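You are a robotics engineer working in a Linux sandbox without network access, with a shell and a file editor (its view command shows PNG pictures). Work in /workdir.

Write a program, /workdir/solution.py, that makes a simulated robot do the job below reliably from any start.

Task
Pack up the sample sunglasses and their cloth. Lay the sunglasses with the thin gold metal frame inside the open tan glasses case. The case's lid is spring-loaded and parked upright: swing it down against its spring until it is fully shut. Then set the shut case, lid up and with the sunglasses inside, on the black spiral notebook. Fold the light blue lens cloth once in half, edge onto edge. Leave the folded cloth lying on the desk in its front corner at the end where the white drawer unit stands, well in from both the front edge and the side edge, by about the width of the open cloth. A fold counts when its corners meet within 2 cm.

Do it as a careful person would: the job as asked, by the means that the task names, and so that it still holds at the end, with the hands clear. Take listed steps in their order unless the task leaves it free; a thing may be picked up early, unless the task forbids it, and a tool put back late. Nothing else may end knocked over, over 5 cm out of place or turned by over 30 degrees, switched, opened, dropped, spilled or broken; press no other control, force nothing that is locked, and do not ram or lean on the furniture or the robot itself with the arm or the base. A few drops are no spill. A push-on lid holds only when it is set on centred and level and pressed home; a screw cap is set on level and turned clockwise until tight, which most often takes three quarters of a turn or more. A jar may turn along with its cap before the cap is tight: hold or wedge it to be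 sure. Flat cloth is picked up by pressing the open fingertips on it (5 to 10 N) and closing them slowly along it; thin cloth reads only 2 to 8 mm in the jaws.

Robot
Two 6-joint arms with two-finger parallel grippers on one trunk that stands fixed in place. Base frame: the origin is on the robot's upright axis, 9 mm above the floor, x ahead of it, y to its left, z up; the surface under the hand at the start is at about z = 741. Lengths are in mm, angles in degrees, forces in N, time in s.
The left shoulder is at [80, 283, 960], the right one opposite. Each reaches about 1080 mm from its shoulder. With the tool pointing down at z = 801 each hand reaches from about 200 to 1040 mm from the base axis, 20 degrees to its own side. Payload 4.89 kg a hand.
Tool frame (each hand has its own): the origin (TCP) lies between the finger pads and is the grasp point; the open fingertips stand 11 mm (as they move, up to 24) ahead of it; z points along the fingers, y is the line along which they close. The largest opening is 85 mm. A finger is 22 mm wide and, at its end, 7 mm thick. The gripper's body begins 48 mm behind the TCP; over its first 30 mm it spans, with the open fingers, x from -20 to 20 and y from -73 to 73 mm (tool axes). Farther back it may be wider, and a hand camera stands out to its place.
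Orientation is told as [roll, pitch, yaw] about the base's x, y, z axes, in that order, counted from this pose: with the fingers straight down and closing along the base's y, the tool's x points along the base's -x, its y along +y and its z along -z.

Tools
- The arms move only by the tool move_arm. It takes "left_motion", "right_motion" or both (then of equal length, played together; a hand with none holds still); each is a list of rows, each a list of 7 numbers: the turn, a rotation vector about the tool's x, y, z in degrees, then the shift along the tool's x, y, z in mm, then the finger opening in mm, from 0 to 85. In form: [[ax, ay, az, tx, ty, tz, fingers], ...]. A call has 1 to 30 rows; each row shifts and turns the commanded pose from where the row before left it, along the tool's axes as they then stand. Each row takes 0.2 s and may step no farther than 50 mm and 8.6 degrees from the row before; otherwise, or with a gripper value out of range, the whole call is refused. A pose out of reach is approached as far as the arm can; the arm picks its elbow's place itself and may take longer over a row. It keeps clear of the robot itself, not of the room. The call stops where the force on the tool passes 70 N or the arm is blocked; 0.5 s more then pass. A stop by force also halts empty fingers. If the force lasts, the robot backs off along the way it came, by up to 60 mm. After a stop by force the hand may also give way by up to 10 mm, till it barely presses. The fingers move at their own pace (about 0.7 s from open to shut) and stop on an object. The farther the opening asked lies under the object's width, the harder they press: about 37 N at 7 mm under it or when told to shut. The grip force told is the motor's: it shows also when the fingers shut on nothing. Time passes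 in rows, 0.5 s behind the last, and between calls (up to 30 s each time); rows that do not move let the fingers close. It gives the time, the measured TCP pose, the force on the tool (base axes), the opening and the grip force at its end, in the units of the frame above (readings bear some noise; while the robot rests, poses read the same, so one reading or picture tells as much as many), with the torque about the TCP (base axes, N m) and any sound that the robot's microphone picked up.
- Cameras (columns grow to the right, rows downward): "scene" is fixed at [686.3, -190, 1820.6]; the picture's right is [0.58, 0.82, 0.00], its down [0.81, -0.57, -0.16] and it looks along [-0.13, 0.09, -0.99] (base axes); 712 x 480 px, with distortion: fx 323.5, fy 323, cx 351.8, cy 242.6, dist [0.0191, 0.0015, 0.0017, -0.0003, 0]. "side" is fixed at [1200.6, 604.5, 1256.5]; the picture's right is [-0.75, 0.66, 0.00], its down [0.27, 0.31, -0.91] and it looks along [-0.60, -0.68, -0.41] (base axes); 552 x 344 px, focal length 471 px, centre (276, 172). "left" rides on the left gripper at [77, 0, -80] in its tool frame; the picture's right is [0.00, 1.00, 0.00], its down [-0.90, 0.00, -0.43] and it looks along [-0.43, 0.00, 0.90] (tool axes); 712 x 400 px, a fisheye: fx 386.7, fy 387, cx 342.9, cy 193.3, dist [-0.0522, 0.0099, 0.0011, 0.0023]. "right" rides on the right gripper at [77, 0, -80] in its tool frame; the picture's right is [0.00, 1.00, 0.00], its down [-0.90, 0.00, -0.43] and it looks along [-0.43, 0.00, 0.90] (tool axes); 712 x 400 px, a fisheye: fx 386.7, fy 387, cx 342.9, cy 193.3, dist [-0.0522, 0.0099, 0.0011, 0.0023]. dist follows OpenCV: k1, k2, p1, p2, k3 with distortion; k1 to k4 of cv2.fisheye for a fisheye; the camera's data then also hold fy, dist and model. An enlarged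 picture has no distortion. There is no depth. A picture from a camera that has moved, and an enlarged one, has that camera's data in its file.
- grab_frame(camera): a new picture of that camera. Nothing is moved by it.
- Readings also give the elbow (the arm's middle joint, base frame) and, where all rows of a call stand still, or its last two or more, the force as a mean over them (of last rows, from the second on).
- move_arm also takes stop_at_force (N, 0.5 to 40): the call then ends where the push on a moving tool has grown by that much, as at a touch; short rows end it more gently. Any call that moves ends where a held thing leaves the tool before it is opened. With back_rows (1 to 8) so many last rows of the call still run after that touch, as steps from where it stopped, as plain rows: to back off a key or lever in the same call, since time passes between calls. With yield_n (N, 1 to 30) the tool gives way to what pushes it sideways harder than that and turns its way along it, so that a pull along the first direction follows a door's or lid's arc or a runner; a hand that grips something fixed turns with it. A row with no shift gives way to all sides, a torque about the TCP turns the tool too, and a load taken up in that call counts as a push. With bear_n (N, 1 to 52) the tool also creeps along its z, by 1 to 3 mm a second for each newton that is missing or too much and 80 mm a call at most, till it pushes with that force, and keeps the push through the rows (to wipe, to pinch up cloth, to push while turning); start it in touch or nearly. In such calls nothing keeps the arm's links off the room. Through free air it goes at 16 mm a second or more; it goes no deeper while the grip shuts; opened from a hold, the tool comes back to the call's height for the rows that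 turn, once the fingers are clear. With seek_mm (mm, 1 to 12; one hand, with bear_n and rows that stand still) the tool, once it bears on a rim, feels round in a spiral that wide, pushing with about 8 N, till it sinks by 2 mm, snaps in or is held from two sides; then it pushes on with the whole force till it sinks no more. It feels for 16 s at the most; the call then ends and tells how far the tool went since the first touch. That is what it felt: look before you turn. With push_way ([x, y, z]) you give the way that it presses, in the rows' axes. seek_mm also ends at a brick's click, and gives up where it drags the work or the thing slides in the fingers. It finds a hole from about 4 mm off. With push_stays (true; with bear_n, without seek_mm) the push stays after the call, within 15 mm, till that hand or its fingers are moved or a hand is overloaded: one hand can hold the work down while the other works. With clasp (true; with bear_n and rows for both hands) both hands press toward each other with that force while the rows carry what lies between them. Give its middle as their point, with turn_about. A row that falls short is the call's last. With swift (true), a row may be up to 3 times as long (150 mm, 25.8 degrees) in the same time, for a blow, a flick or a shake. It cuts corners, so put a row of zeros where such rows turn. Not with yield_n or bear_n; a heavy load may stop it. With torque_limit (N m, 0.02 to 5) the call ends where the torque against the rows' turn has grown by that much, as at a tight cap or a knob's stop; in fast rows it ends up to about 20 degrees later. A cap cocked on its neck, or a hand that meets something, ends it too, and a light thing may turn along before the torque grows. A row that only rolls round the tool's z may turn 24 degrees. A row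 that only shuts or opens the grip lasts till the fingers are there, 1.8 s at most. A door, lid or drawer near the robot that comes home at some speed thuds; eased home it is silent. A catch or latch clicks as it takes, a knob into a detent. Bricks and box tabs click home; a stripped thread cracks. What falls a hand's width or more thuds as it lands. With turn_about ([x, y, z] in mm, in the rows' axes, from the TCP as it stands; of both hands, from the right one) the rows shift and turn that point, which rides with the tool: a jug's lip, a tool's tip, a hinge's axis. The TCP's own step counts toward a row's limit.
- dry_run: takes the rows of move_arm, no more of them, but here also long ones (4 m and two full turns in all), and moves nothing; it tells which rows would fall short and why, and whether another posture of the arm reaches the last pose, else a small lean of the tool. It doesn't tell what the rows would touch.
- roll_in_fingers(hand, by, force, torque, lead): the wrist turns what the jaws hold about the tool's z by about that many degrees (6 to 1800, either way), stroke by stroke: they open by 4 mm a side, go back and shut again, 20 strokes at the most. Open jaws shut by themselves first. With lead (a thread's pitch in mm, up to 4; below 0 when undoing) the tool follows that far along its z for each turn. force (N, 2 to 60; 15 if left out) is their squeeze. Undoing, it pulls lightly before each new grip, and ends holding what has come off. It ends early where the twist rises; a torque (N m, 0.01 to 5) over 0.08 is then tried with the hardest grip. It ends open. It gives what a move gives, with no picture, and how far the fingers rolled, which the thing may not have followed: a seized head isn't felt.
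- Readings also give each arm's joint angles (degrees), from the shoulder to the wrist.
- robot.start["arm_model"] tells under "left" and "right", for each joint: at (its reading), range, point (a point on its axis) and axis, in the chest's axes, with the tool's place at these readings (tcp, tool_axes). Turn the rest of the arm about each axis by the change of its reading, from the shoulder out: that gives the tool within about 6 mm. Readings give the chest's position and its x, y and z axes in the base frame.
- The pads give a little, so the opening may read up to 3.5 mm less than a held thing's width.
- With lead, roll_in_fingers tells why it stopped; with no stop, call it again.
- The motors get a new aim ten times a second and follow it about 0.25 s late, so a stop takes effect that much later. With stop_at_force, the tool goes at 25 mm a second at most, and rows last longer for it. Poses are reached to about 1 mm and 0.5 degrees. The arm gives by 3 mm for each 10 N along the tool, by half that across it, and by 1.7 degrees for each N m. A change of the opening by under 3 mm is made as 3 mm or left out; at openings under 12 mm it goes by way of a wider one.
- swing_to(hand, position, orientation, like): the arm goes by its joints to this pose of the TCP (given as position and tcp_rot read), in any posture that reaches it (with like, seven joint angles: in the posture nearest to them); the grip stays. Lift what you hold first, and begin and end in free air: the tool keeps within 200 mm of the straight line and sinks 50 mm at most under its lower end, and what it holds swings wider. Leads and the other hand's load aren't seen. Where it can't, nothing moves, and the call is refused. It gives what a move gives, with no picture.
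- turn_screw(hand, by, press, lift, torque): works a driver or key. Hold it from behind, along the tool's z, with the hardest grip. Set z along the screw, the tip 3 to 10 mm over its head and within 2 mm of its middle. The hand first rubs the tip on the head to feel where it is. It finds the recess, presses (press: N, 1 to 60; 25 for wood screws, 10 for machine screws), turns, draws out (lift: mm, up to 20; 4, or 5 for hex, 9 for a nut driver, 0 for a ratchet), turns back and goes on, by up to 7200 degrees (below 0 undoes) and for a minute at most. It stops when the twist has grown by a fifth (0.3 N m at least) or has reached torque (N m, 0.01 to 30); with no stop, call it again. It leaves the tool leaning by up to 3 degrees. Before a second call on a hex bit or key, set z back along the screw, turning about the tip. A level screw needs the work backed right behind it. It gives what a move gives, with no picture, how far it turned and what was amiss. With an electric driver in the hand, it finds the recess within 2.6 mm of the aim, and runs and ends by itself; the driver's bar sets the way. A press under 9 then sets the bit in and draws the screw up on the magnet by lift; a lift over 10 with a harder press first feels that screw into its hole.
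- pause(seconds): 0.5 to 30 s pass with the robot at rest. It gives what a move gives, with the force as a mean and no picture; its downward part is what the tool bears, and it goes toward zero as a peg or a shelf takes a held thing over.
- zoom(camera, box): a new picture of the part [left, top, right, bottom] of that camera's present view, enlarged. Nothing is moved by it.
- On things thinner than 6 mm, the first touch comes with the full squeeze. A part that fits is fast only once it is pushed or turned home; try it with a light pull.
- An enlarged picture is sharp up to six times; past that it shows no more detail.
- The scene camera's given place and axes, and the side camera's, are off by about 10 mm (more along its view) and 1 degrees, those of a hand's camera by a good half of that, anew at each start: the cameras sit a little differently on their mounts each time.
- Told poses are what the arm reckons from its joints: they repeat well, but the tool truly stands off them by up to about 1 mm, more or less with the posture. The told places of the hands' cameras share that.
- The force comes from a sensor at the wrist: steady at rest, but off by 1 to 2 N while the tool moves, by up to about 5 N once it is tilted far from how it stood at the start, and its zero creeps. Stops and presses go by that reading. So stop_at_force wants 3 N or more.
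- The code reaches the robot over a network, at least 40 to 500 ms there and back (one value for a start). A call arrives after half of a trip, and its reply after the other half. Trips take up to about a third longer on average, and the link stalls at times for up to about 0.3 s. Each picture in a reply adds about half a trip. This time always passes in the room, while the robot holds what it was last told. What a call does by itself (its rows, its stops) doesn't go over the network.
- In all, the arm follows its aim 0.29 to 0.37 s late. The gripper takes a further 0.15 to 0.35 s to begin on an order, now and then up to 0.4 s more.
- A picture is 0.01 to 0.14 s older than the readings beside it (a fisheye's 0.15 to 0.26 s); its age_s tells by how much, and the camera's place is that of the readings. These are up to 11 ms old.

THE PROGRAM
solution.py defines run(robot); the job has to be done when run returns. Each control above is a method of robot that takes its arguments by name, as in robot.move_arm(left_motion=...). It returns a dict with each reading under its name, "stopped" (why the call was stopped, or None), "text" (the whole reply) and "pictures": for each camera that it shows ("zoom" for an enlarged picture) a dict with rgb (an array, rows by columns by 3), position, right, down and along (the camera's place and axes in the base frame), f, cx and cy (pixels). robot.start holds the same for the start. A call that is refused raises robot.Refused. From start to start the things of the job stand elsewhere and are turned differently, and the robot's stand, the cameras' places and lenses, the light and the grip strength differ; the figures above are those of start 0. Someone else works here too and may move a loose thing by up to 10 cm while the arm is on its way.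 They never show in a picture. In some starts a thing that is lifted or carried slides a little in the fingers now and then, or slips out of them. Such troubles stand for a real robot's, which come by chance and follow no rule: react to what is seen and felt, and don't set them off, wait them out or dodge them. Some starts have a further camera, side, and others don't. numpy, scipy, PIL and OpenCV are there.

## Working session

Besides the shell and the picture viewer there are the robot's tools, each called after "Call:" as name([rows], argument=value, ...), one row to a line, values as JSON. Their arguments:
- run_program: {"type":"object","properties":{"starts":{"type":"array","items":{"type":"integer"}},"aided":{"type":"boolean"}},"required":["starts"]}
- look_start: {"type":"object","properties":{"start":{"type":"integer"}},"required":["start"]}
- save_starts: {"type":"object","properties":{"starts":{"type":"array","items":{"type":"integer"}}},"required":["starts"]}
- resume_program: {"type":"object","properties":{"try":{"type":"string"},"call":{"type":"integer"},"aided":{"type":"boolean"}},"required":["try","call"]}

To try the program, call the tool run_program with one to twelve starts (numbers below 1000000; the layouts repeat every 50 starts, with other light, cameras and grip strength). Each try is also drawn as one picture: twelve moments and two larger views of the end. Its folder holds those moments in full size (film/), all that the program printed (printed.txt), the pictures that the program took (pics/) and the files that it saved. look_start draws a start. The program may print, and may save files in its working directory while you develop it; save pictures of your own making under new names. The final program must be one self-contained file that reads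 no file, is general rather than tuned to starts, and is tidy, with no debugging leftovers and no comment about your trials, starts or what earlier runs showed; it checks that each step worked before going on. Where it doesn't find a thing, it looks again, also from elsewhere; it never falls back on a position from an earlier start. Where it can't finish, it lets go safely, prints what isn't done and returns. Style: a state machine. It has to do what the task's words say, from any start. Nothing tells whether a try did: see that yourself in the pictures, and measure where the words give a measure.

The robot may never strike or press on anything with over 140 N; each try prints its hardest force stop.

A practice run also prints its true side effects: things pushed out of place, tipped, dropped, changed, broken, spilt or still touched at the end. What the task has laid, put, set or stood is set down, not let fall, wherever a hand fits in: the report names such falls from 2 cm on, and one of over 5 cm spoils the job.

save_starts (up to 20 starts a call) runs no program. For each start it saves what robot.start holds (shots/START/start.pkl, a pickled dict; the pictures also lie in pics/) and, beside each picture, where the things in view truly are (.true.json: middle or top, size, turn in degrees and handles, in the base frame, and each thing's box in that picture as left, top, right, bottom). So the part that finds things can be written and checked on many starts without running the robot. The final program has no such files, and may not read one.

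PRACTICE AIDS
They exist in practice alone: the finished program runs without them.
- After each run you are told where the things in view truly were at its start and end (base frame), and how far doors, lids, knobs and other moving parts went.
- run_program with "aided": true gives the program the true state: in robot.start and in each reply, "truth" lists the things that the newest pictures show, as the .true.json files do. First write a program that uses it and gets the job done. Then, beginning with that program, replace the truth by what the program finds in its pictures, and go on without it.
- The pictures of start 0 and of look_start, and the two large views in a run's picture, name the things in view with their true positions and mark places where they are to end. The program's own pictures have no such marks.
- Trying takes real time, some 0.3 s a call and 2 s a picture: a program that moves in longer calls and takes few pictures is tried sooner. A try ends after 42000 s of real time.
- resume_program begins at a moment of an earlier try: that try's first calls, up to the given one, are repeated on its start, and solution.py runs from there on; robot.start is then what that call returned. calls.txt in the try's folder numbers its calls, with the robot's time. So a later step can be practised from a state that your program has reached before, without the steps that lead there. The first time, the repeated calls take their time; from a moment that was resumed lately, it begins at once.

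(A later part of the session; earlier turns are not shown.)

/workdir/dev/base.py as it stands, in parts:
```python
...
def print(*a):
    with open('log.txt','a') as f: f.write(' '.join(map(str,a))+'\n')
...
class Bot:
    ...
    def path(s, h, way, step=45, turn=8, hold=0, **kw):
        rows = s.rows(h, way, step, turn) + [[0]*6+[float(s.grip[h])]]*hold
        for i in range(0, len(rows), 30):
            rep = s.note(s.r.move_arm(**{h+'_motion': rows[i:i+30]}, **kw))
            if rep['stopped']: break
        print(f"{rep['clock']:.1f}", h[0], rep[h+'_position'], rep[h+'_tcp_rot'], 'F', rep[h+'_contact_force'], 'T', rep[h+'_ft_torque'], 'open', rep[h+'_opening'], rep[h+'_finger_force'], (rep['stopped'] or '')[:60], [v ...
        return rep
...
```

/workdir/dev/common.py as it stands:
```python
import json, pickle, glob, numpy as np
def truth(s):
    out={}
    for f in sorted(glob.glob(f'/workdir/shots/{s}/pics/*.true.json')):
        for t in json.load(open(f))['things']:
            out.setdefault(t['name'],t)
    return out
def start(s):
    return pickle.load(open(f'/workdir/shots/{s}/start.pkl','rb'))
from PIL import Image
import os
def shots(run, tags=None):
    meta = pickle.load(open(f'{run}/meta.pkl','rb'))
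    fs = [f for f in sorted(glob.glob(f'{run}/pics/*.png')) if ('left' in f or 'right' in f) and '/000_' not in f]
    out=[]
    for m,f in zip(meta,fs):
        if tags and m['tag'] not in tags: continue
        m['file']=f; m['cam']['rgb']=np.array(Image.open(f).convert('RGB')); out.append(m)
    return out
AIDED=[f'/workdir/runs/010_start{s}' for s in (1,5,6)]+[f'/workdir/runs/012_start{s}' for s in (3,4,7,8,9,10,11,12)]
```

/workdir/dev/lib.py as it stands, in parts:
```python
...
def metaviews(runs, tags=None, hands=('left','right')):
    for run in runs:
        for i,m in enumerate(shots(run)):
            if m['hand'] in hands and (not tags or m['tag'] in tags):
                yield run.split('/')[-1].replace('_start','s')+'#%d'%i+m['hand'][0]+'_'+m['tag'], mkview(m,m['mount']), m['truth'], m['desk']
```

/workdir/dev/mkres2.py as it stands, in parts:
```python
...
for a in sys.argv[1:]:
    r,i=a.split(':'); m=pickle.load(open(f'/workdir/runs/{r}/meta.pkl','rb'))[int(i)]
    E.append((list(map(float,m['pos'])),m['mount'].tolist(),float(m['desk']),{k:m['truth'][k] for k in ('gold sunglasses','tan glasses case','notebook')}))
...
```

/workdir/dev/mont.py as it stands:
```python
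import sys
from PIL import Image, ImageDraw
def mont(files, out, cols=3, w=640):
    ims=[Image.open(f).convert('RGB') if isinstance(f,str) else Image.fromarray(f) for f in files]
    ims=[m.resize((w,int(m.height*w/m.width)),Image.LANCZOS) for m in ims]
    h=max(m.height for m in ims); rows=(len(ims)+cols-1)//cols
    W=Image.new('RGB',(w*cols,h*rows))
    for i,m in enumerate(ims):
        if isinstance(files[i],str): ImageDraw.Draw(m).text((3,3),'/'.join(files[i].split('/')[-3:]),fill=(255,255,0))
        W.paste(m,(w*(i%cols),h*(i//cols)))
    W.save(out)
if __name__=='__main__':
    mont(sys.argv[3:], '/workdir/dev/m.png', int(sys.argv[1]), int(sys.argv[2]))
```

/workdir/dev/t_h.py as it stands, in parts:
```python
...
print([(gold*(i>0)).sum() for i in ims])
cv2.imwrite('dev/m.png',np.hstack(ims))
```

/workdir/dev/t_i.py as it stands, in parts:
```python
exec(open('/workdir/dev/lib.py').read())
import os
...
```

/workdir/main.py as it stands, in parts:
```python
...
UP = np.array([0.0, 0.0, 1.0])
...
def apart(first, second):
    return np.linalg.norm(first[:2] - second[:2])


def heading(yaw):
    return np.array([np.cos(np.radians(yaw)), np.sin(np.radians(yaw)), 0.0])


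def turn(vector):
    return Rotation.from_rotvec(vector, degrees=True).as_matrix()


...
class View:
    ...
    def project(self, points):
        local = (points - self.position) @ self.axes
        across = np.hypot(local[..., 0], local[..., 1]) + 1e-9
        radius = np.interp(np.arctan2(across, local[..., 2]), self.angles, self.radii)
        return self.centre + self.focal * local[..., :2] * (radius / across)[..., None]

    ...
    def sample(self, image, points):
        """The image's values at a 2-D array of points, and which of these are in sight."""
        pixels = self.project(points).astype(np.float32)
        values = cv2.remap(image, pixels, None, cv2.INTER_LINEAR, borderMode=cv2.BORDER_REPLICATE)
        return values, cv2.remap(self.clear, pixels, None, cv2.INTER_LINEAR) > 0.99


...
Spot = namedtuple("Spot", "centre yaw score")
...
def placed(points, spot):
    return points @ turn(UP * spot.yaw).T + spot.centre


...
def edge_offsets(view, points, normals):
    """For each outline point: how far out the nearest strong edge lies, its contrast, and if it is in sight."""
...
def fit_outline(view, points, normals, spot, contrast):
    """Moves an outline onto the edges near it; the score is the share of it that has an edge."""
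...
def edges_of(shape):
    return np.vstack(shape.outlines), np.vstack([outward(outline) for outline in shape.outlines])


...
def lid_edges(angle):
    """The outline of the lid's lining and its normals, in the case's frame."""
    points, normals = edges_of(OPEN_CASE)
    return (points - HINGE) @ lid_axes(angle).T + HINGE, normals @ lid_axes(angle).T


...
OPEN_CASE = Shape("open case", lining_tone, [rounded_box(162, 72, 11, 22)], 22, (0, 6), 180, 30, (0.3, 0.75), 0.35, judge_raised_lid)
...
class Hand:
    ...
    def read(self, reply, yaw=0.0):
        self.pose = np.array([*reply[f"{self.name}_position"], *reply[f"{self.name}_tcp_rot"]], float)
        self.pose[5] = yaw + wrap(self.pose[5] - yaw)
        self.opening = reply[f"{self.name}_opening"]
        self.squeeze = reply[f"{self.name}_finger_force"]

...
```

Call:
resume_program(try="044_start429", call=38, aided=true)

```text
start 429: the program ran to its end; ended at 294 s after 118 calls; force stops 0; side effects: none; picture: runs/046_start429/film.png
truly, at the start (base frame, mm): gold sunglasses middle [297.0, 285.0, 761.0], turned 97.0 degrees; tan case top [483.0, 315.0, 747.0], turned -125.0 degrees; tan case lid middle [533.0, 280.0, 803.0], turned to 100.0 degrees (shut 0.0, open 100.0); tan glasses case middle [483.0, 315.0, 756.0], turned -125.0 degrees; notebook middle [434.0, 114.0, 751.0], turned 102.0 degrees; lens cloth middle [490.0, -114.0, 745.0], its own corners [[404.0, -51.0, 745.0], [427.0, -200.0, 745.0], [575.0, -176.0, 745.0], [552.0, -28.0, 745.0]], 100% lying open; desk right corner top [490.0, -119.0, 745.0], turned -85.0 degrees; caliper middle [683.0, -101.0, 747.0], turned -85.0 degrees; caliper slide middle [680.0, -34.0, 748.0], slid to 0.0 (shut 0.0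, open 150.0); eraser middle [674.0, 73.0, 751.0], turned -15.0 degrees; black felt pen cap middle [717.0, 225.0, 751.0], turned -115.0 degrees
truly, at the end (base frame, mm): gold sunglasses middle [489.0, 307.0, 752.0], turned -126.0 degrees; tan case top [503.0, 309.0, 747.0], turned -124.0 degrees; tan case lid middle [503.0, 309.0, 782.0], turned to -0.0 degrees (shut 0.0, open 100.0); tan glasses case middle [503.0, 309.0, 756.0], turned -124.0 degrees; notebook middle [434.0, 114.0, 751.0], turned 102.0 degrees; lens cloth middle [490.0, -114.0, 745.0], its own corners [[404.0, -51.0, 745.0], [427.0, -200.0, 745.0], [575.0, -176.0, 745.0], [552.0, -28.0, 745.0]], 100% lying open; desk right corner top [490.0, -119.0, 745.0], turned -85.0 degrees; gold sunglasses outer arm middle [475.0, 302.0, 769.0], turned to 1.3 degrees (shut 0.0, open 86.0); black felt pen cap middle [717.0, 225.0, 751.0], turned -115.0 degrees; eraser middle [674.0, 73.0, 751.0], turned -15.0 degrees; ruler roller middle [827.0, 339.0, 754.0], turned to 0.1 degrees (shut 0.0, open 360.0); rolling ruler middle [844.0, 351.0, 755.0], turned -56.0 degrees; sports frame study sheet middle [895.0, 398.0, 745.0], its own corners [[743.0, 488.0, 746.0], [769.0, 273.0, 745.0], [1046.0, 307.0, 745.0], [1020.0, 522.0, 745.0]], 100% lying open; caliper slide middle [680.0, -34.0, 748.0], slid to 0.0 (shut 0.0, open 150.0); black felt pen middle [832.0, 582.0, 750.0], turned -44.0 degrees
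truly, parts that move: tan case lid turns from 0 (shut) to 100 (open) degrees: 100 at the start, -0 to 100 on the way, -0 at the end; caliper slide slides from 0 (shut) to 150 (open) mm: 0 at the start, 0 to 0 on the way, 0 at the end; gold sunglasses inner arm turns from 0 (shut) to 86 (open) degrees: -0 at the start, -0 to 3.4 on the way, -0 at the end; gold sunglasses outer arm turns from 0 (shut) to 86 (open) degrees: 1.2 at the start, 0.8 to 13.7 on the way, 1.3 at the end; ruler roller turns from 0 (shut) to 360 (open) degrees: 0.1 at the start, 0.1 to 0.1 on the way, 0.1 at the end
```

Call:
resume_program(try="044_start433", call=37, aided=true)

```text
start 433: the program ran to its end; ended at 172 s after 66 calls; force stops 0; side effects: none; picture: runs/047_start433/film.png
truly, at the start (base frame, mm): gold sunglasses middle [307.0, 159.0, 770.0], turned -80.0 degrees; tan case top [437.0, 350.0, 756.0], turned -103.0 degrees; tan case lid middle [497.0, 335.0, 812.0], turned to 100.0 degrees (shut 0.0, open 100.0); tan glasses case middle [437.0, 350.0, 765.0], turned -103.0 degrees; notebook middle [447.0, 19.0, 760.0], turned 5.0 degrees; lens cloth middle [493.0, -177.0, 754.0], its own corners [[407.0, -115.0, 754.0], [430.0, -263.0, 754.0], [579.0, -240.0, 754.0], [556.0, -92.0, 754.0]], 100% lying open; desk right corner top [493.0, -182.0, 754.0], turned -85.0 degrees; caliper slide middle [684.0, -98.0, 757.0], slid to 0.0 (shut 0.0, open 150.0); caliper middle [687.0, -165.0, 756.0], turned -85.0 degrees; black felt pen middle [837.0, 517.0, 759.0], turned -44.0 degrees; eraser middle [678.0, 8.0, 760.0], turned -15.0 degrees; ruler roller middle [832.0, 274.0, 763.0], turned to 0.1 degrees (shut 0.0, open 360.0); rolling ruler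 middle [849.0, 286.0, 764.0], turned -56.0 degrees; sunglasses sketch middle [816.0, 618.0, 754.0], its own corners [[640.0, 635.0, 754.0], [755.0, 453.0, 754.0], [992.0, 601.0, 754.0], [877.0, 784.0, 754.0]], 100% lying open; black felt pen cap middle [721.0, 161.0, 761.0], turned -115.0 degrees; sports frame study sheet middle [899.0, 333.0, 754.0], its own corners [[748.0, 423.0, 755.0], [773.0, 209.0, 754.0], [1051.0, 242.0, 754.0], [1025.0, 456.0, 754.0]], 100% lying open
truly, at the end (base frame, mm): gold sunglasses middle [456.0, 346.0, 773.0], turned 82.0 degrees; tan case top [448.0, 356.0, 756.0], turned -107.0 degrees; tan case lid middle [448.0, 356.0, 791.0], turned to -0.0 degrees (shut 0.0, open 100.0); tan glasses case middle [448.0, 356.0, 765.0], turned -107.0 degrees; notebook middle [447.0, 19.0, 760.0], turned 5.0 degrees; lens cloth middle [493.0, -177.0, 754.0], its own corners [[407.0, -115.0, 754.0], [430.0, -263.0, 754.0], [579.0, -240.0, 754.0], [556.0, -92.0, 754.0]], 100% lying open; desk right corner top [493.0, -182.0, 754.0], turned -85.0 degrees; black felt pen cap middle [721.0, 161.0, 761.0], turned -115.0 degrees; ruler roller middle [832.0, 274.0, 763.0], turned to 0.1 degrees (shut 0.0, open 360.0); rolling ruler middle [849.0, 286.0, 764.0], turned -56.0 degrees; black felt pen middle [837.0, 517.0, 759.0], turned -44.0 degrees; caliper middle [687.0, -165.0, 756.0], turned -85.0 degrees
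truly, parts that move: tan case lid turns from 0 (shut) to 100 (open) degrees: 100 at the start, -0 to 100 on the way, -0 at the end; caliper slide slides from 0 (shut) to 150 (open) mm: 0 at the start, 0 to 0 on the way, 0 at the end; ruler roller turns from 0 (shut) to 360 (open) degrees: 0.1 at the start, 0.1 to 0.1 on the way, 0.1 at the end; gold sunglasses inner arm turns from 0 (shut) to 86 (open) degrees: -0 at the start, -0 to 0.1 on the way, -0 at the end; gold sunglasses outer arm turns from 0 (shut) to 86 (open) degrees: 1.2 at the start, 1.2 to 3.2 on the way, 1.3 at the end
```

Call:
resume_program(try="044_start418", call=37, aided=true)

```text
start 418: the program ran to its end; ended at 161 s after 42 calls; force stops 0; side effects: none; picture: runs/048_start418/film.png
truly, at the start (base frame, mm): gold sunglasses middle [359.0, 366.0, 770.0], turned -105.0 degrees; tan case top [498.0, 203.0, 756.0], turned -148.0 degrees; tan case lid middle [531.0, 152.0, 812.0], turned to 100.0 degrees (shut 0.0, open 100.0); tan glasses case middle [498.0, 203.0, 765.0], turned -148.0 degrees; notebook middle [457.0, 7.0, 760.0], turned 2.0 degrees; lens cloth middle [494.0, -192.0, 754.0], its own corners [[411.0, -125.0, 754.0], [427.0, -274.0, 754.0], [576.0, -259.0, 754.0], [560.0, -110.0, 754.0]], 100% lying open; desk right corner top [494.0, -197.0, 754.0], turned -88.0 degrees; caliper middle [688.0, -189.0, 756.0], turned -88.0 degrees; caliper slide middle [688.0, -122.0, 757.0], slid to 0.0 (shut 0.0, open 150.0); eraser middle [688.0, -15.0, 760.0], turned -18.0 degrees; gold sunglasses outer arm middle [369.0, 351.0, 757.0], turned to 1.2 degrees (shut 0.0, open 86.0); gold sunglasses inner arm middle [374.0, 376.0, 761.0], turned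 to -0.0 degrees (shut 0.0, open 86.0); black felt pen cap middle [738.0, 135.0, 761.0], turned -118.0 degrees
truly, at the end (base frame, mm): gold sunglasses middle [507.0, 192.0, 775.0], turned -144.0 degrees; tan case top [505.0, 194.0, 756.0], turned -149.0 degrees; tan case lid middle [505.0, 194.0, 791.0], turned to 0.1 degrees (shut 0.0, open 100.0); tan glasses case middle [505.0, 194.0, 765.0], turned -149.0 degrees; notebook middle [457.0, 7.0, 760.0], turned 2.0 degrees; lens cloth middle [494.0, -192.0, 754.0], its own corners [[411.0, -125.0, 754.0], [427.0, -274.0, 754.0], [576.0, -259.0, 754.0], [560.0, -110.0, 754.0]], 100% lying open; desk right corner top [494.0, -197.0, 754.0], turned -88.0 degrees; black felt pen cap middle [738.0, 135.0, 761.0], turned -118.0 degrees; eraser middle [688.0, -15.0, 760.0], turned -18.0 degrees; ruler roller middle [854.0, 243.0, 763.0], turned to 0.1 degrees (shut 0.0, open 360.0); rolling ruler middle [872.0, 254.0, 764.0], turned -59.0 degrees; caliper slide middle [688.0, -122.0, 757.0], slid to 0.0 (shut 0.0, open 150.0); caliper middle [688.0, -189.0, 756.0], turned -88.0 degrees; sports frame study sheet middle [924.0, 298.0, 754.0], its own corners [[778.0, 396.0, 755.0], [793.0, 180.0, 754.0], [1071.0, 200.0, 754.0], [1056.0, 415.0, 754.0]], 100% lying open
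truly, parts that move: tan case lid turns from 0 (shut) to 100 (open) degrees: 100 at the start, 0 to 100 on the way, 0.1 at the end; caliper slide slides from 0 (shut) to 150 (open) mm: 0 at the start, 0 to 0 on the way, 0 at the end; gold sunglasses outer arm turns from 0 (shut) to 86 (open) degrees: 1.2 at the start, 1.2 to 3.2 on the way, 2.6 at the end; gold sunglasses inner arm turns from 0 (shut) to 86 (open) degrees: -0 at the start, -0 to -0 on the way, -0 at the end; ruler roller turns from 0 (shut) to 360 (open) degrees: 0.1 at the start, 0.1 to 0.1 on the way, 0.1 at the end
```

```bash
cd /workdir && for d in $(ls -d runs/04[6-8]*); do echo == $d; grep -E "RESULT|STATE (draw|centre|nudge)|STUCK|END" $d/log.txt | cut -c1-200 | head -30; done
```

```text
== runs/046_start429
RESULT -> take_glasses [ 51.5 -54.3  20.2] yaw -159 tilt 13 z [ 1.2 38.2] arms 1.3 -0.0 casetilt 0
RESULT -> take_glasses [ 53.3 -52.1  20.2] yaw -153 tilt 13 z [ 1.2 38.2] arms 1.3 -0.0 casetilt 0
STATE draw_glasses_off_case desk 745.8 100 
RESULT -> take_glasses [ 59.8 -81.5  15.2] yaw -169 tilt 1 z [ 4.2 26.2] arms 1.2 -0.0 casetilt 0
RESULT -> take_glasses [ 57.  -73.7  15.2] yaw -164 tilt 1 z [ 4.2 26.2] arms 1.2 -0.0 casetilt 0
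RESULT -> nudge_glasses [-7.2  3.6 20.2] yaw 13 tilt 79 z [ 0.2 40.2] arms 13.7 3.4 casetilt 0
STATE nudge_glasses desk 745.8 100 
RESULT -> centre_glasses [ 1.4  3.3 20.2] yaw 13 tilt 79 z [ 0.2 40.2] arms 13.7 3.4 casetilt 0
STATE centre_glasses desk 745.8 100 
RESULT -> shut_lid [ 5.3 -9.7  6.2] yaw -7 tilt 161 z [-8.8 21.2] arms 11.5 -0.0 casetilt 0
END 293.8 {'check_open_case': 7, 'take_glasses': 4, 'free_left_hand': 3, 'draw_glasses_off_case': 1, 'lay_glasses': 1, 'nudge_glasses': 1, 'centre_glasses': 1, 'shut_lid': 1, 'press_lid_home': 1, 'che
== runs/047_start433
RESULT -> take_glasses [ 72.  -18.3  25.9] yaw 122 tilt 34 z [-0.1 51.9] arms 2.2 -0.0 casetilt 0
RESULT -> take_glasses [ 72.  -18.3  25.9] yaw 122 tilt 34 z [-0.1 51.9] arms 2.2 -0.0 casetilt 0
RESULT -> take_glasses [ 72.  -18.3  25.9] yaw 122 tilt 34 z [-0.1 51.9] arms 2.2 -0.0 casetilt 0
RESULT -> shut_lid [ 7.6 -1.  17.9] yaw -171 tilt 1 z [ 5.9 28.9] arms 1.2 -0.0 casetilt 0
RESULT -> shut_lid [ 7.6 -1.  17.9] yaw -171 tilt 1 z [ 5.9 28.9] arms 1.2 -0.0 casetilt 0
END 171.6 {'check_open_case': 5, 'take_glasses': 3, 'lay_glasses': 1, 'free_left_hand': 1, 'shut_lid': 2, 'press_lid_home': 1, 'check_shut_case': 1}
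== runs/048_start418
RESULT -> take_glasses [ 23.4 -51.2  17.8] yaw -3 tilt 101 z [-2.2 36.8] arms 1.3 -0.0 casetilt 0
RESULT -> shut_lid [ 0.2  2.2 19.8] yaw 5 tilt 100 z [ 0.8 38.8] arms 3.2 -0.0 casetilt 0
END 160.2 {'check_open_case': 2, 'take_glasses': 1, 'lay_glasses': 1, 'free_left_hand': 1, 'shut_lid': 1, 'press_lid_home': 1, 'check_shut_case': 1}
```

```bash
cd /workdir && awk '/STATE draw_glasses/,/STATE nudge/' runs/046_start429/log.txt | cut -c1-210; echo; head -40 runs/047_start433/log.txt | cut -c1-210;  awk '/STATE shut_lid/,/STATE press/' runs/047_start433/log.txt | cut -c1-210
```

```text
STATE draw_glasses_off_case desk 745.8 100 
  127.0 l [424.1, 297.7, 825.6] [-0.3, 0.1, -7.5] F [-0.7, 0.4, 0.8] open 60.4 0.2  
  131.7 l [424.3, 297.6, 789.7] [-0.4, 0.1, -7.5] F [-0.1, -0.4, 2.0] open 60.4 0.3 {'stop_at_force': 3} stopped in row 20 (left hand): the force on the tool changed by as muc
  137.5 l [383.2, 317.1, 789.5] [0.1, 0.1, -7.4] F [0.1, 0.0, 0.8] open 60.4 0.1 {'bear_n': 2} 
      MOVED gold sunglasses [422. 299. 766.] [397. 310. 761.] 67.0 1 
STATE check_open_case desk 745.8 100 
  139.3 l [382.1, 317.2, 896.1] [0.2, 0.1, -7.4] F [-0.4, 0.1, 0.4] open 60.4 0.1  
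  141.4 l [548.7, 313.9, 966.7] [0.0, 16.9, -0.2] F [-0.4, -0.7, 0.8] open 85.2 0.1  
   pic 6
   find open case [498.3 313.9 745.8] -124.3 score 1.00 err [-0.1  0.3 -0.3]
   frame ('[404.6 314.8 745.8] 71.6 score 0.00 err [ 7.4 -5.1  4.6]', array([131.9,  41.5]), array([116.1, 109.2])) (1, [750.0, 772.0])
RESULT -> take_glasses [ 59.8 -81.5  15.2] yaw -169 tilt 1 z [ 4.2 26.2] arms 1.2 -0.0 casetilt 0
STATE take_glasses desk 745.8 100 
  143.6 l [433.7, 316.3, 967.0] [0.0, 16.9, -0.2] F [0.0, -1.0, 1.1] open 85.2 0.1  
   pic 7
   find gold sunglasses [398.8 309.3 745.8] 67.1 score 1.00 err [ 0.1 -1.9  0.1]
  147.8 l [387.5, 282.4, 897.9] [-0.4, 0.2, 67.1] F [-0.6, 0.1, 1.3] open 54.4 0.1  
   pic 8
   find gold sunglasses [397.8 309.3 745.8] 66.9 score 0.94 err [-0.4 -1.  -0.1]
  152.7 l [385.6, 282.3, 813.2] [0.3, -0.1, 67.1] F [-0.4, 0.4, 0.7] open 54.4 0.0 {'stop_at_force': 6} 
   pic 9
   find gold sunglasses [397.1 309.1 745.8] 66.9 score 0.90 err [-0.8 -0.4 -0.1]
  154.1 l [385.6, 282.3, 813.3] [0.3, -0.1, 67.1] F [-0.4, 0.4, 0.7] open 54.4 0.0  
  158.6 l [385.8, 282.2, 780.9] [-0.4, 0.2, 66.6] F [-0.4, 0.1, 1.3] open 54.4 0.1 {'stop_at_force': 3} stopped in row 19 (left hand): the force on the tool changed by as muc
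  159.8 l [385.5, 283.0, 788.7] [0.1, 0.0, 67.1] F [-0.6, 0.6, 0.4] open 54.4 0.0  
  162.6 l [385.7, 282.7, 788.5] [0.1, 0.0, 67.1] F [-0.2, 0.2, 0.3] open 32.4 0.0  
  164.6 l [385.7, 282.7, 788.6] [0.1, 0.0, 67.1] F [-0.4, 0.5, 0.5] open 28.4 0.1  
  166.3 l [385.7, 282.7, 788.5] [0.1, 0.0, 67.1] F [-0.4, 0.6, 0.3] open 24.4 0.0  
      MOVED gold sunglasses [397. 310. 761.] [400. 309. 761.] 70.0 1 
  168.3 l [385.7, 282.7, 788.5] [0.1, 0.0, 67.1] F [-0.4, 0.6, 0.3] open 20.4 0.1  
  170.8 l [386.1, 282.5, 789.3] [0.5, -0.3, 67.1] F [0.0, 0.8, 1.7] open 16.8 0.3  
      MOVED gold sunglasses [400. 309. 761.] [404. 308. 761.] 71.0 1 
  173.3 l [386.4, 282.4, 790.5] [0.3, 0.1, 67.2] F [-0.6, 1.4, 2.5] open 12.0 1.5  stopped in row 4 (left hand): the held thing left the tool; the comman
      INHAND gold sunglasses [-30.9  -7.3  30.4] 5 1
      INHAND gold sunglasses [-30.9  -7.3  30.4] 5 1
STATE free_left_hand desk 745.8 100 
  177.0 l [386.4, 282.4, 790.6] [0.3, 0.1, 67.1] F [-0.3, 0.6, 0.7] open 22.0 0.2  
  179.0 l [386.5, 282.6, 825.1] [0.3, 0.1, 67.1] F [-0.4, 0.1, 0.2] open 22.0 0.0  
  180.3 l [386.4, 282.5, 875.2] [0.3, 0.1, 67.1] F [-0.6, 0.6, 0.1] open 22.0 0.1  
STATE check_open_case desk 745.8 100 
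  181.3 l [386.5, 282.5, 895.3] [0.2, 0.1, 67.1] F [-0.4, 0.4, 0.0] open 22.0 0.1  
  184.5 l [549.2, 314.7, 966.3] [-0.2, 17.2, -0.2] F [-0.3, -0.7, 0.7] open 85.2 0.1  
   pic 10
   find open case [498.8 314.  745.8] -124.3 score 1.00 err [-0.5  0.7 -0.3]
   frame ('[409.8 309.6 745.8] 73.7 score 0.00 err [ 3.  -4.1  1.7]', array([138.5,  42.7]), array([123. , 105.5])) (1, [750.0, 772.0])
RESULT -> take_glasses [ 57.  -73.7  15.2] yaw -164 tilt 1 z [ 4.2 26.2] arms 1.2 -0.0 casetilt 0
STATE take_glasses desk 745.8 100 
  186.6 l [447.5, 308.1, 967.0] [-0.2, 16.7, -0.1] F [-0.1, -0.2, 0.8] open 85.2 0.1  
   pic 11
   find gold sunglasses [406.8 307.2 745.8] 72.3 score 1.00 err [-0.2 -2.   0.3]
  192.1 l [415.5, 335.7, 897.8] [0.0, 0.5, -107.5] F [-0.3, 0.3, 0.6] open 54.4 0.0  
   pic 12
   find gold sunglasses [406.  308.4 745.8] 72.5 score 0.94 err [ 0.7 -0.8  0.5]
  197.1 l [413.8, 336.0, 813.6] [-0.3, -0.2, -107.5] F [-0.5, 0.3, 0.7] open 54.4 0.0 {'stop_at_force': 6} 
   pic 13
   find gold sunglasses [405.6 308.9 745.8] 72.2 score 0.91 err [ 1.  -0.3  0.2]
  198.4 l [414.9, 336.0, 812.8] [0.2, 0.0, -108.0] F [-0.9, 0.3, 0.9] open 54.4 0.0  
  204.4 l [414.8, 336.0, 764.9] [0.1, 0.0, -107.5] F [-0.3, 0.6, 1.0] open 54.4 0.2 {'stop_at_force': 3} stopped in row 26 (left hand): the force on the tool changed by as muc
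  205.5 l [414.4, 337.1, 772.7] [-0.4, -0.2, -108.0] F [-0.8, 0.4, 0.6] open 54.4 0.1  
  208.7 l [414.4, 337.0, 772.8] [-0.4, -0.2, -108.0] F [-0.7, 0.4, 0.3] open 34.4 17.6  
      INHAND gold sunglasses [-30.8  -0.8  11.9] 0 2
  210.7 l [413.8, 336.8, 809.0] [-0.4, -0.2, -108.0] F [-0.4, 0.8, 0.2] open 34.4 18.0  
      MOVED gold sunglasses [404. 308. 761.] [403. 308. 797.] 72.0 2 
      INHAND gold sunglasses [-30.7  -1.3  12.1] 0 2
STATE lay_glasses desk 745.8 100 Hold(yaw=np.float64(-107.7171358590922), roll=0, pitch=0, lens=-1, away=-1)
  217.7 l [438.9, 319.6, 810.6] [-10.2, -0.4, 55.6] F [-0.3, 0.7, 0.5] open 34.0 18.0  
      MOVED gold sunglasses [403. 308. 797.] [459. 343. 800.] -125.0 12 
  219.5 l [476.4, 294.1, 811.0] [-10.2, -0.4, 55.5] F [-0.4, 1.0, 0.5] open 34.0 17.1  
      MOVED gold sunglasses [459. 343. 800.] [496. 318. 800.] -125.0 12 
      INHAND gold sunglasses [-30.7  -0.6  11.5] -0 12
   pic 14
   fit 57 moved [ 0.3 -0.5] -0.2 score 0.95
  220.7 l [475.3, 294.3, 807.6] [-9.8, -0.1, 55.5] F [-0.2, 1.1, 0.6] open 34.0 17.7  
      MOVED gold sunglasses [496. 318. 800.] [495. 318. 796.] -125.0 11 
  222.8 l [477.7, 292.4, 791.9] [-10.0, 0.4, 55.5] F [-0.2, 1.0, 0.6] open 42.0 0.3 {'stop_at_force': 3} stopped in row 9 (left hand): the held thing left the tool; the comman
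      MOVED gold sunglasses [495. 318. 796.] [505. 318. 766.] -111.0 79 
STATE free_left_hand desk 745.8 100 
  226.3 l [477.6, 292.3, 791.9] [-10.1, 0.3, 55.5] F [-0.3, 0.9, 1.0] open 42.4 0.1  
  228.2 l [472.2, 296.1, 826.3] [-10.1, 0.3, 55.5] F [0.3, 1.1, 0.2] open 42.4 0.2  
  229.6 l [465.6, 301.2, 875.3] [-10.1, 0.3, 55.5] F [0.0, 0.7, 0.5] open 42.4 0.1  
STATE check_open_case desk 745.8 100 
  230.5 l [465.7, 301.2, 896.4] [-10.1, 0.3, 55.5] F [0.2, 0.9, 0.3] open 42.4 0.0  
  233.5 l [548.3, 314.1, 966.1] [-0.2, 16.9, 0.0] F [-0.6, -0.5, 0.7] open 85.2 0.0  
   pic 15
   find open case [498.8 314.  745.8] -124.6 score 0.99 err [-0.4  0.7 -0.6]
   frame ('[522.8 314.3 745.8] 69.2 score 0.00 err [-2.9 18.   0.2]', array([147.7,  49.8]), array([84.3, 41.1])) (79, [746.0, 786.0])
RESULT -> nudge_glasses [-7.2  3.6 20.2] yaw 13 tilt 79 z [ 0.2 40.2] arms 13.7 3.4 casetilt 0
STATE nudge_glasses desk 745.8 100 

STATE check_open_case desk 755.1 100 
  75.3 l [487.3, 350.1, 976.2] [0.1, 16.8, -0.1] F [-0.3, -0.2, -1.0] open 85.2 0.0  
   pic 0
   find open case [436.5 349.4 755.1] -103.3 score 0.97 err [ 0.7 -0.3 -0.3]
   frame ('[399.1 299.  755.1] 22.9 score 0.00 err [ 1.2 15.4  3.9]', array([133.9,  20.9]), array([103.6,  80.8])) (34, [755.0, 807.0])
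RESULT -> take_glasses [ 72.  -18.3  25.9] yaw 122 tilt 34 z [-0.1 51.9] arms 2.2 -0.0 casetilt 0
STATE take_glasses desk 755.1 100 
  77.4 l [452.8, 283.9, 976.0] [-0.2, 16.9, 0.3] F [0.4, 0.4, -0.9] open 85.2 0.0  
   pic 1
   find gold sunglasses [398.6 278.8 755.1] -174.4 score 0.57 err [ -5.8  -3.5 -13.4]
  80.1 l [370.2, 276.5, 907.4] [0.3, 0.0, 5.5] F [0.6, -0.5, -0.1] open 54.0 0.0  
   pic 2
   find gold sunglasses None
STATE check_open_case desk 755.1 100 
  82.5 l [486.8, 348.8, 975.6] [-0.1, 16.8, 0.0] F [0.2, -0.1, -1.0] open 85.2 0.0  
   pic 3
   find open case [437.  349.3 755.1] -103.3 score 0.99 err [ 0.7  0.2 -0.3]
   frame ('[398.3 299.2 755.1] 23.0 score 0.00 err [ 0.5 15.9  4. ]', array([137.3,  23.6]), array([105.3,  82.7])) (34, [755.0, 807.0])
RESULT -> take_glasses [ 72.  -18.3  25.9] yaw 122 tilt 34 z [-0.1 51.9] arms 2.2 -0.0 casetilt 0
STATE take_glasses desk 755.1 100 
  84.5 l [449.1, 278.8, 976.2] [0.1, 17.2, 0.0] F [0.2, 0.1, -0.8] open 85.2 0.0  
   pic 4
   find gold sunglasses [401.5 285.9 755.1] 20.0 score 0.56 err [-0.8  2.2  1. ]
  87.4 l [373.9, 276.5, 907.2] [-0.3, 0.1, 19.9] F [0.9, -0.6, 0.9] open 54.0 0.1  
   pic 5
   find gold sunglasses [400.5 279.3 755.1] -175.2 score 0.70 err [ -3.9  -3.6 -14.2]
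STATE check_open_case desk 755.1 100 
  89.8 l [487.8, 348.7, 976.4] [0.3, 17.2, 0.1] F [-0.1, -0.7, -1.1] open 85.2 0.0  
   pic 6
   find open case [436.8 349.5 755.1] -103.4 score 0.96 err [ 0.6 -0.  -0.4]
   frame ('[394.8 297.8 755.1] 23.2 score 0.00 err [-3.2 15.7  4.2]', array([144.4,  23.6]), array([105.2,  85.8])) (34, [755.0, 807.0])
RESULT -> take_glasses [ 72.  -18.3  25.9] yaw 122 tilt 34 z [-0.1 51.9] arms 2.2 -0.0 casetilt 0
STATE take_glasses desk 755.1 100 
  91.8 l [451.3, 286.0, 975.7] [-0.3, 16.8, 0.0] F [-0.1, -0.1, -0.9] open 85.2 0.1  
   pic 7
   find gold sunglasses None
   frame ('[399.5 301.6 755.1] 22.8 score 0.00 err [ 2.4 17.8  3.8]', array([137.6,  21.5]), array([97.7, 83.6])) (34, [755.0, 807.0])
  95.0 l [373.3, 290.6, 903.5] [0.2, 0.0, 22.8] F [-0.1, -0.2, 0.0] open 54.0 0.1  
  99.6 l [371.9, 290.7, 817.8] [0.2, 0.0, 22.7] F [0.5, -0.2, 0.2] open 54.0 0.1 {'stop_at_force': 6} 
  100.6 l [373.1, 290.5, 818.1] [0.2, 0.0, 22.7] F [0.4, -0.2, 0.0] open 54.0 0.1  
STATE shut_lid desk 755.1 100 
  140.1 l [501.3, 339.6, 903.8] [-0.2, -0.1, -15.9] F [-0.2, 0.0, -0.2] open 39.9 0.2  
   pic 10
   fit 120 moved [ 0.2 -0.3] -0.4 score 0.57
STATE check_open_case desk 755.1 100 
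  142.4 l [488.4, 356.5, 975.6] [0.0, 17.0, -0.2] F [0.5, -0.5, -1.1] open 85.2 0.1  
   pic 11
   find open case [439.  356.9 755.1] -105.7 score 0.95 err [0.1 0.  0.3]
   frame ('[435.6 350.8 755.1] 81.9 score 0.00 err [ 0.7  0.5 -1.1]', array([141.3,  39.9]), array([77.7, 27.8])) (1, [761.0, 784.0])
RESULT -> shut_lid [ 7.6 -1.  17.9] yaw -171 tilt 1 z [ 5.9 28.9] arms 1.2 -0.0 casetilt 0
STATE shut_lid desk 755.1 100 
  144.8 l [501.9, 339.5, 904.0] [-0.1, -0.1, -15.4] F [0.4, 0.0, 0.2] open 39.9 0.1  
   pic 12
   fit 120 moved [-0.3 -0.3] -0.1 score 0.80
  146.2 l [500.1, 340.1, 886.7] [-0.1, -0.1, -15.9] F [0.8, -0.2, 0.2] open 39.9 0.1  
  148.7 l [501.1, 339.3, 875.4] [0.3, 0.0, -15.9] F [0.2, -0.6, 1.2] open 39.9 0.1 {'stop_at_force': 3} stopped in row 9 (left hand): the force on the tool changed by as much
  155.1 l [432.9, 359.6, 867.8] [-0.1, 0.0, -15.9] F [-0.3, -0.2, 1.1] open 39.9 0.2 {'bear_n': 5} 
      MOVED gold sunglasses [436. 350. 773.] [440. 350. 773.] 83.0 1 
      MOVED tan case lid [498. 341. 812.] [464. 351. 814.] None None 44.7
      MOVED tan glasses case [439. 357. 765.] [443. 357. 765.] -107.0 0 
  160.3 l [416.1, 363.8, 818.7] [-0.1, 0.0, -15.9] F [1.1, -0.7, 1.3] open 39.9 0.0 {'stop_at_force': 8} stopped in row 23 (left hand): the force on the tool changed by as muc
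      SOUND ['click'] True
      MOVED gold sunglasses [440. 350. 773.] [456. 346. 773.] 82.0 1 
      MOVED tan case lid [464. 351. 814.] [448. 356. 791.] None None -0.0
      MOVED tan glasses case [443. 357. 765.] [448. 356. 765.] -107.0 0 
STATE press_lid_home desk 755.1 100 
```

```bash
cd /workdir && cat > dev/scores.py <<'EOF'
import glob,re,collections,sys,numpy as np
S=collections.defaultdict(list)
for f in sorted(glob.glob('runs/0[3-9]*/log.txt')):
    if int(f[5:8])<int(sys.argv[1]): continue
    st=None
    for l in open(f):
        if l.startswith('STATE'): st=l.split()[1]
        m=re.match(r'   (fit|find [a-z ]+?) [\[\d].*score ([\d.]+)',l)
        if m: S[st,m.group(1)].append((float(m.group(2)),f[5:-8].replace('_start','s')))
        m=re.match(r'   (find [a-z ]+?) None',l)
        if m: S[st,m.group(1)].append((0,f[5:-8].replace('_start','s')))
for k,v in S.items():
    z=[b for a,b in v if a==0]; v=sorted(x for x in v if x[0]>0)
    print(k,len(v),'none',len(z),z[:5],'med',v and v[len(v)//2][0],v[:7])
EOF
python3 dev/scores.py 30
```

```text
('check_open_case', 'find open case') 184 none 7 ['037s7000', '037s7000', '037s7000', '037s7000', '037s7000'] med 1.0 [(0.44, '040s221'), (0.75, '040s227'), (0.82, '040s227'), (0.83, '040s227'), (0.83, '046s429'), (0.84, '037s8011'), (0.88, '037s6034')]
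('shut_lid', 'fit') 57 none 0 [] med 0.95 [(0.27, '040s221'), (0.28, '040s209'), (0.31, '040s205'), (0.31, '040s227'), (0.32, '040s214'), (0.44, '040s202'), (0.57, '047s433')]
('check_shut_case', 'find shut case') 522 none 66 ['037s10019', '037s10019', '037s2022', '037s2022', '037s2022'] med 0.88 [(0.66, '039s7000'), (0.66, '041s304'), (0.66, '041s310'), (0.66, '044s418'), (0.66, '045s418'), (0.66, '048s418'), (0.68, '037s8011')]
('check_shut_case', 'find notebook') 194 none 0 [] med 0.89 [(0.71, '042s323'), (0.73, '041s306'), (0.74, '042s323'), (0.74, '043s323'), (0.75, '042s323'), (0.76, '042s323'), (0.76, '042s323')]
('survey', 'find gold sunglasses') 70 none 3 ['037s7000', '039s100', '039s7000'] med 0.94 [(0.58, '044s435'), (0.65, '037s4028'), (0.67, '039s125'), (0.74, '044s430'), (0.77, '044s429'), (0.8, '044s433'), (0.8, '045s429')]
('survey', 'find open case') 73 none 0 [] med 0.97 [(0.49, '037s6034'), (0.5, '039s136'), (0.54, '037s9036'), (0.58, '041s316'), (0.63, '042s316'), (0.63, '043s316'), (0.65, '039s120')]
('survey', 'find notebook') 73 none 0 [] med 0.88 [(0.66, '039s107'), (0.66, '044s431'), (0.67, '031s7'), (0.67, '036s7'), (0.67, '044s418'), (0.67, '044s433'), (0.67, '045s433')]
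('fold_cloth', 'fit') 19 none 0 [] med 0.96 [(0.87, '033s7'), (0.88, '031s7'), (0.89, '032s7'), (0.92, '031s5'), (0.92, '034s5'), (0.93, '031s6'), (0.93, '032s4')]
('pinch_cloth', 'fit') 34 none 0 [] med 0.93 [(0.02, '040s227'), (0.03, '040s214'), (0.06, '040s205'), (0.06, '040s221'), (0.07, '040s202'), (0.77, '040s209'), (0.87, '035s7')]
('take_glasses', 'find gold sunglasses') 250 none 50 ['037s5032', '037s5032', '037s6034', '037s6034', '037s6034'] med 0.93 [(0.53, '037s7000'), (0.56, '047s433'), (0.57, '047s433'), (0.6, '045s433'), (0.65, '044s431'), (0.66, '044s435'), (0.66, '045s433')]
('lay_glasses', 'fit') 48 none 0 [] med 0.93 [(0.04, '040s209'), (0.06, '040s214'), (0.11, '040s221'), (0.16, '040s227'), (0.22, '040s202'), (0.35, '040s205'), (0.77, '043s316')]
('take_case', 'find shut case') 181 none 65 ['040s202', '040s205', '041s310', '041s310', '041s310'] med 0.91 [(0.66, '041s306'), (0.66, '041s306'), (0.66, '042s312'), (0.66, '042s312'), (0.69, '042s310'), (0.7, '041s306'), (0.72, '041s306')]
('set_case', 'find notebook') 35 none 0 [] med 0.65 [(0.47, '040s205'), (0.47, '040s227'), (0.48, '040s205'), (0.48, '043s310'), (0.53, '039s100'), (0.53, '043s323'), (0.57, '037s8011')]
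('find_case_again', 'find open case') 6 none 0 [] med 0.97 [(0.83, '040s202'), (0.88, '040s227'), (0.94, '040s221'), (0.97, '040s205'), (0.98, '040s209'), (1.0, '040s214')]
```

```bash
cd /workdir && grep -h -A3 "STATE shut_lid" runs/0{3[5-9],4[1-9]}*/log.txt | grep fit | awk '{print $NF}' | sort -n | head -12 | tr '\n' ' '; cat > dev/t_j.py <<'EOF'
exec(open('/workdir/dev/lib.py').read())
ims=[]
for name,v,T,z in metaviews(['/workdir/runs/047_start433'],['shut_lid']):
    t=T['tan glasses case']; c=Spot(np.array([*t['centre'][:2],z]),t['yaw'],1)
    p,n=map(np.vstack, zip(edges_of(OPEN_CASE), lid_edges(100)))
    seen = v.sample(v.clear, placed(p, c)[None])[1][0]; p,n=p[seen],n[seen]
    s=fit_outline(v,p,n,c,30); print(s)
    o,st,se=edge_offsets(v,placed(p,s),n@turn(UP*s.yaw).T)
    im=v.rgb.astype(np.uint8).copy()
    for q,a,b in zip(v.project(placed(p,s)),o,st): cv2.circle(im,tuple(q.astype(int).tolist()),2,(0,255,0) if b>30 and abs(a)<3 else (255,0,0),-1)
    ims.append(im)
cv2.imwrite('dev/m.png',np.hstack(ims)[...,::-1])
EOF
python3 dev/t_j.py
```

```text
0.57 0.72 0.78 0.80 0.82 0.88 0.90 0.91 0.92 0.93 0.93 0.93 Spot(centre=array([439.2 , 356.82, 755.13]), yaw=np.float64(-106.2450814689757), score=np.float64(0.6416666666666667))
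Spot(centre=array([438.55, 357.  , 755.13]), yaw=np.float64(-106.2136195508941), score=np.float64(0.725))
```

View /workdir/dev/m.png

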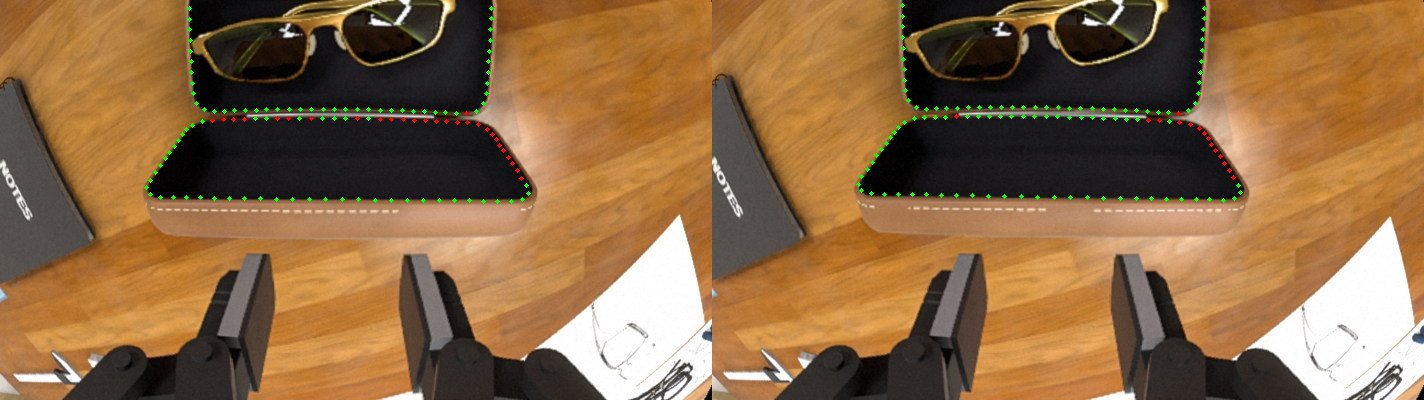

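```bash
cd /workdir && cat > dev/t_k.py <<'EOF'
exec(open('/workdir/dev/lib.py').read())
import os
from multiprocessing import Pool
cv2.setNumThreads(1)
def one(run):
    out=[]; r=np.random.default_rng(0)
    for name,v,T,z in metaviews([run],['shut_lid']):
        t=T.get('tan glasses case')
        if not t: continue
        c=Spot(np.array([*t['centre'][:2],z]),t['yaw'],1); row=[]
        ds=[heading(r.uniform(0,360))*r.uniform(20,100) for _ in range(3)]
        for grow in (0,1.2):
            p0,n0=map(np.vstack, zip(edges_of(OPEN_CASE), lid_edges(100))); p0=p0+grow*n0
            for d in [np.zeros(3)]+ds:
                c2=c._replace(centre=c.centre+d)
                seen = v.sample(v.clear, placed(p0, c2)[None])[1][0]; p,n=p0[seen],n0[seen]
                s=fit_outline(v,p,n,c2,30) if len(p)>20 else c2._replace(score=0); row.append(s.score)
                if not d.any(): row.append(apart(s.centre,c.centre))
        out.append(row)
    return out
runs=sorted(r for r in glob.glob('/workdir/runs/0[2-4]*') if os.path.exists(r+'/meta.pkl') and '040_' not in r)
R=np.array(sum(Pool(8).map(one,runs),[])); print(len(R))
for o in (0,5): print(np.sort(R[:,o])[:10],'err',np.percentile(R[:,o+1],[50,90,100]),'moved',np.sort(R[:,o+2:o+5].ravel())[-16:])
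EOF
python3 dev/t_k.py
```

```text
50
[0.64 0.72 0.72 0.75 0.78 0.79 0.81 0.83 0.83 0.92] err [0.76 1.48 2.61] moved [0.57 0.57 0.57 0.57 0.57 0.57 0.57 0.57 0.58 0.58 0.59 0.59 0.59 0.6  0.6  0.61]
[0.82 0.83 0.84 0.85 0.86 0.87 0.87 0.88 0.88 0.88] err [0.9  1.51 1.8 ] moved [0.56 0.56 0.56 0.57 0.57 0.57 0.57 0.57 0.58 0.58 0.58 0.59 0.59 0.59 0.6  0.61]
```

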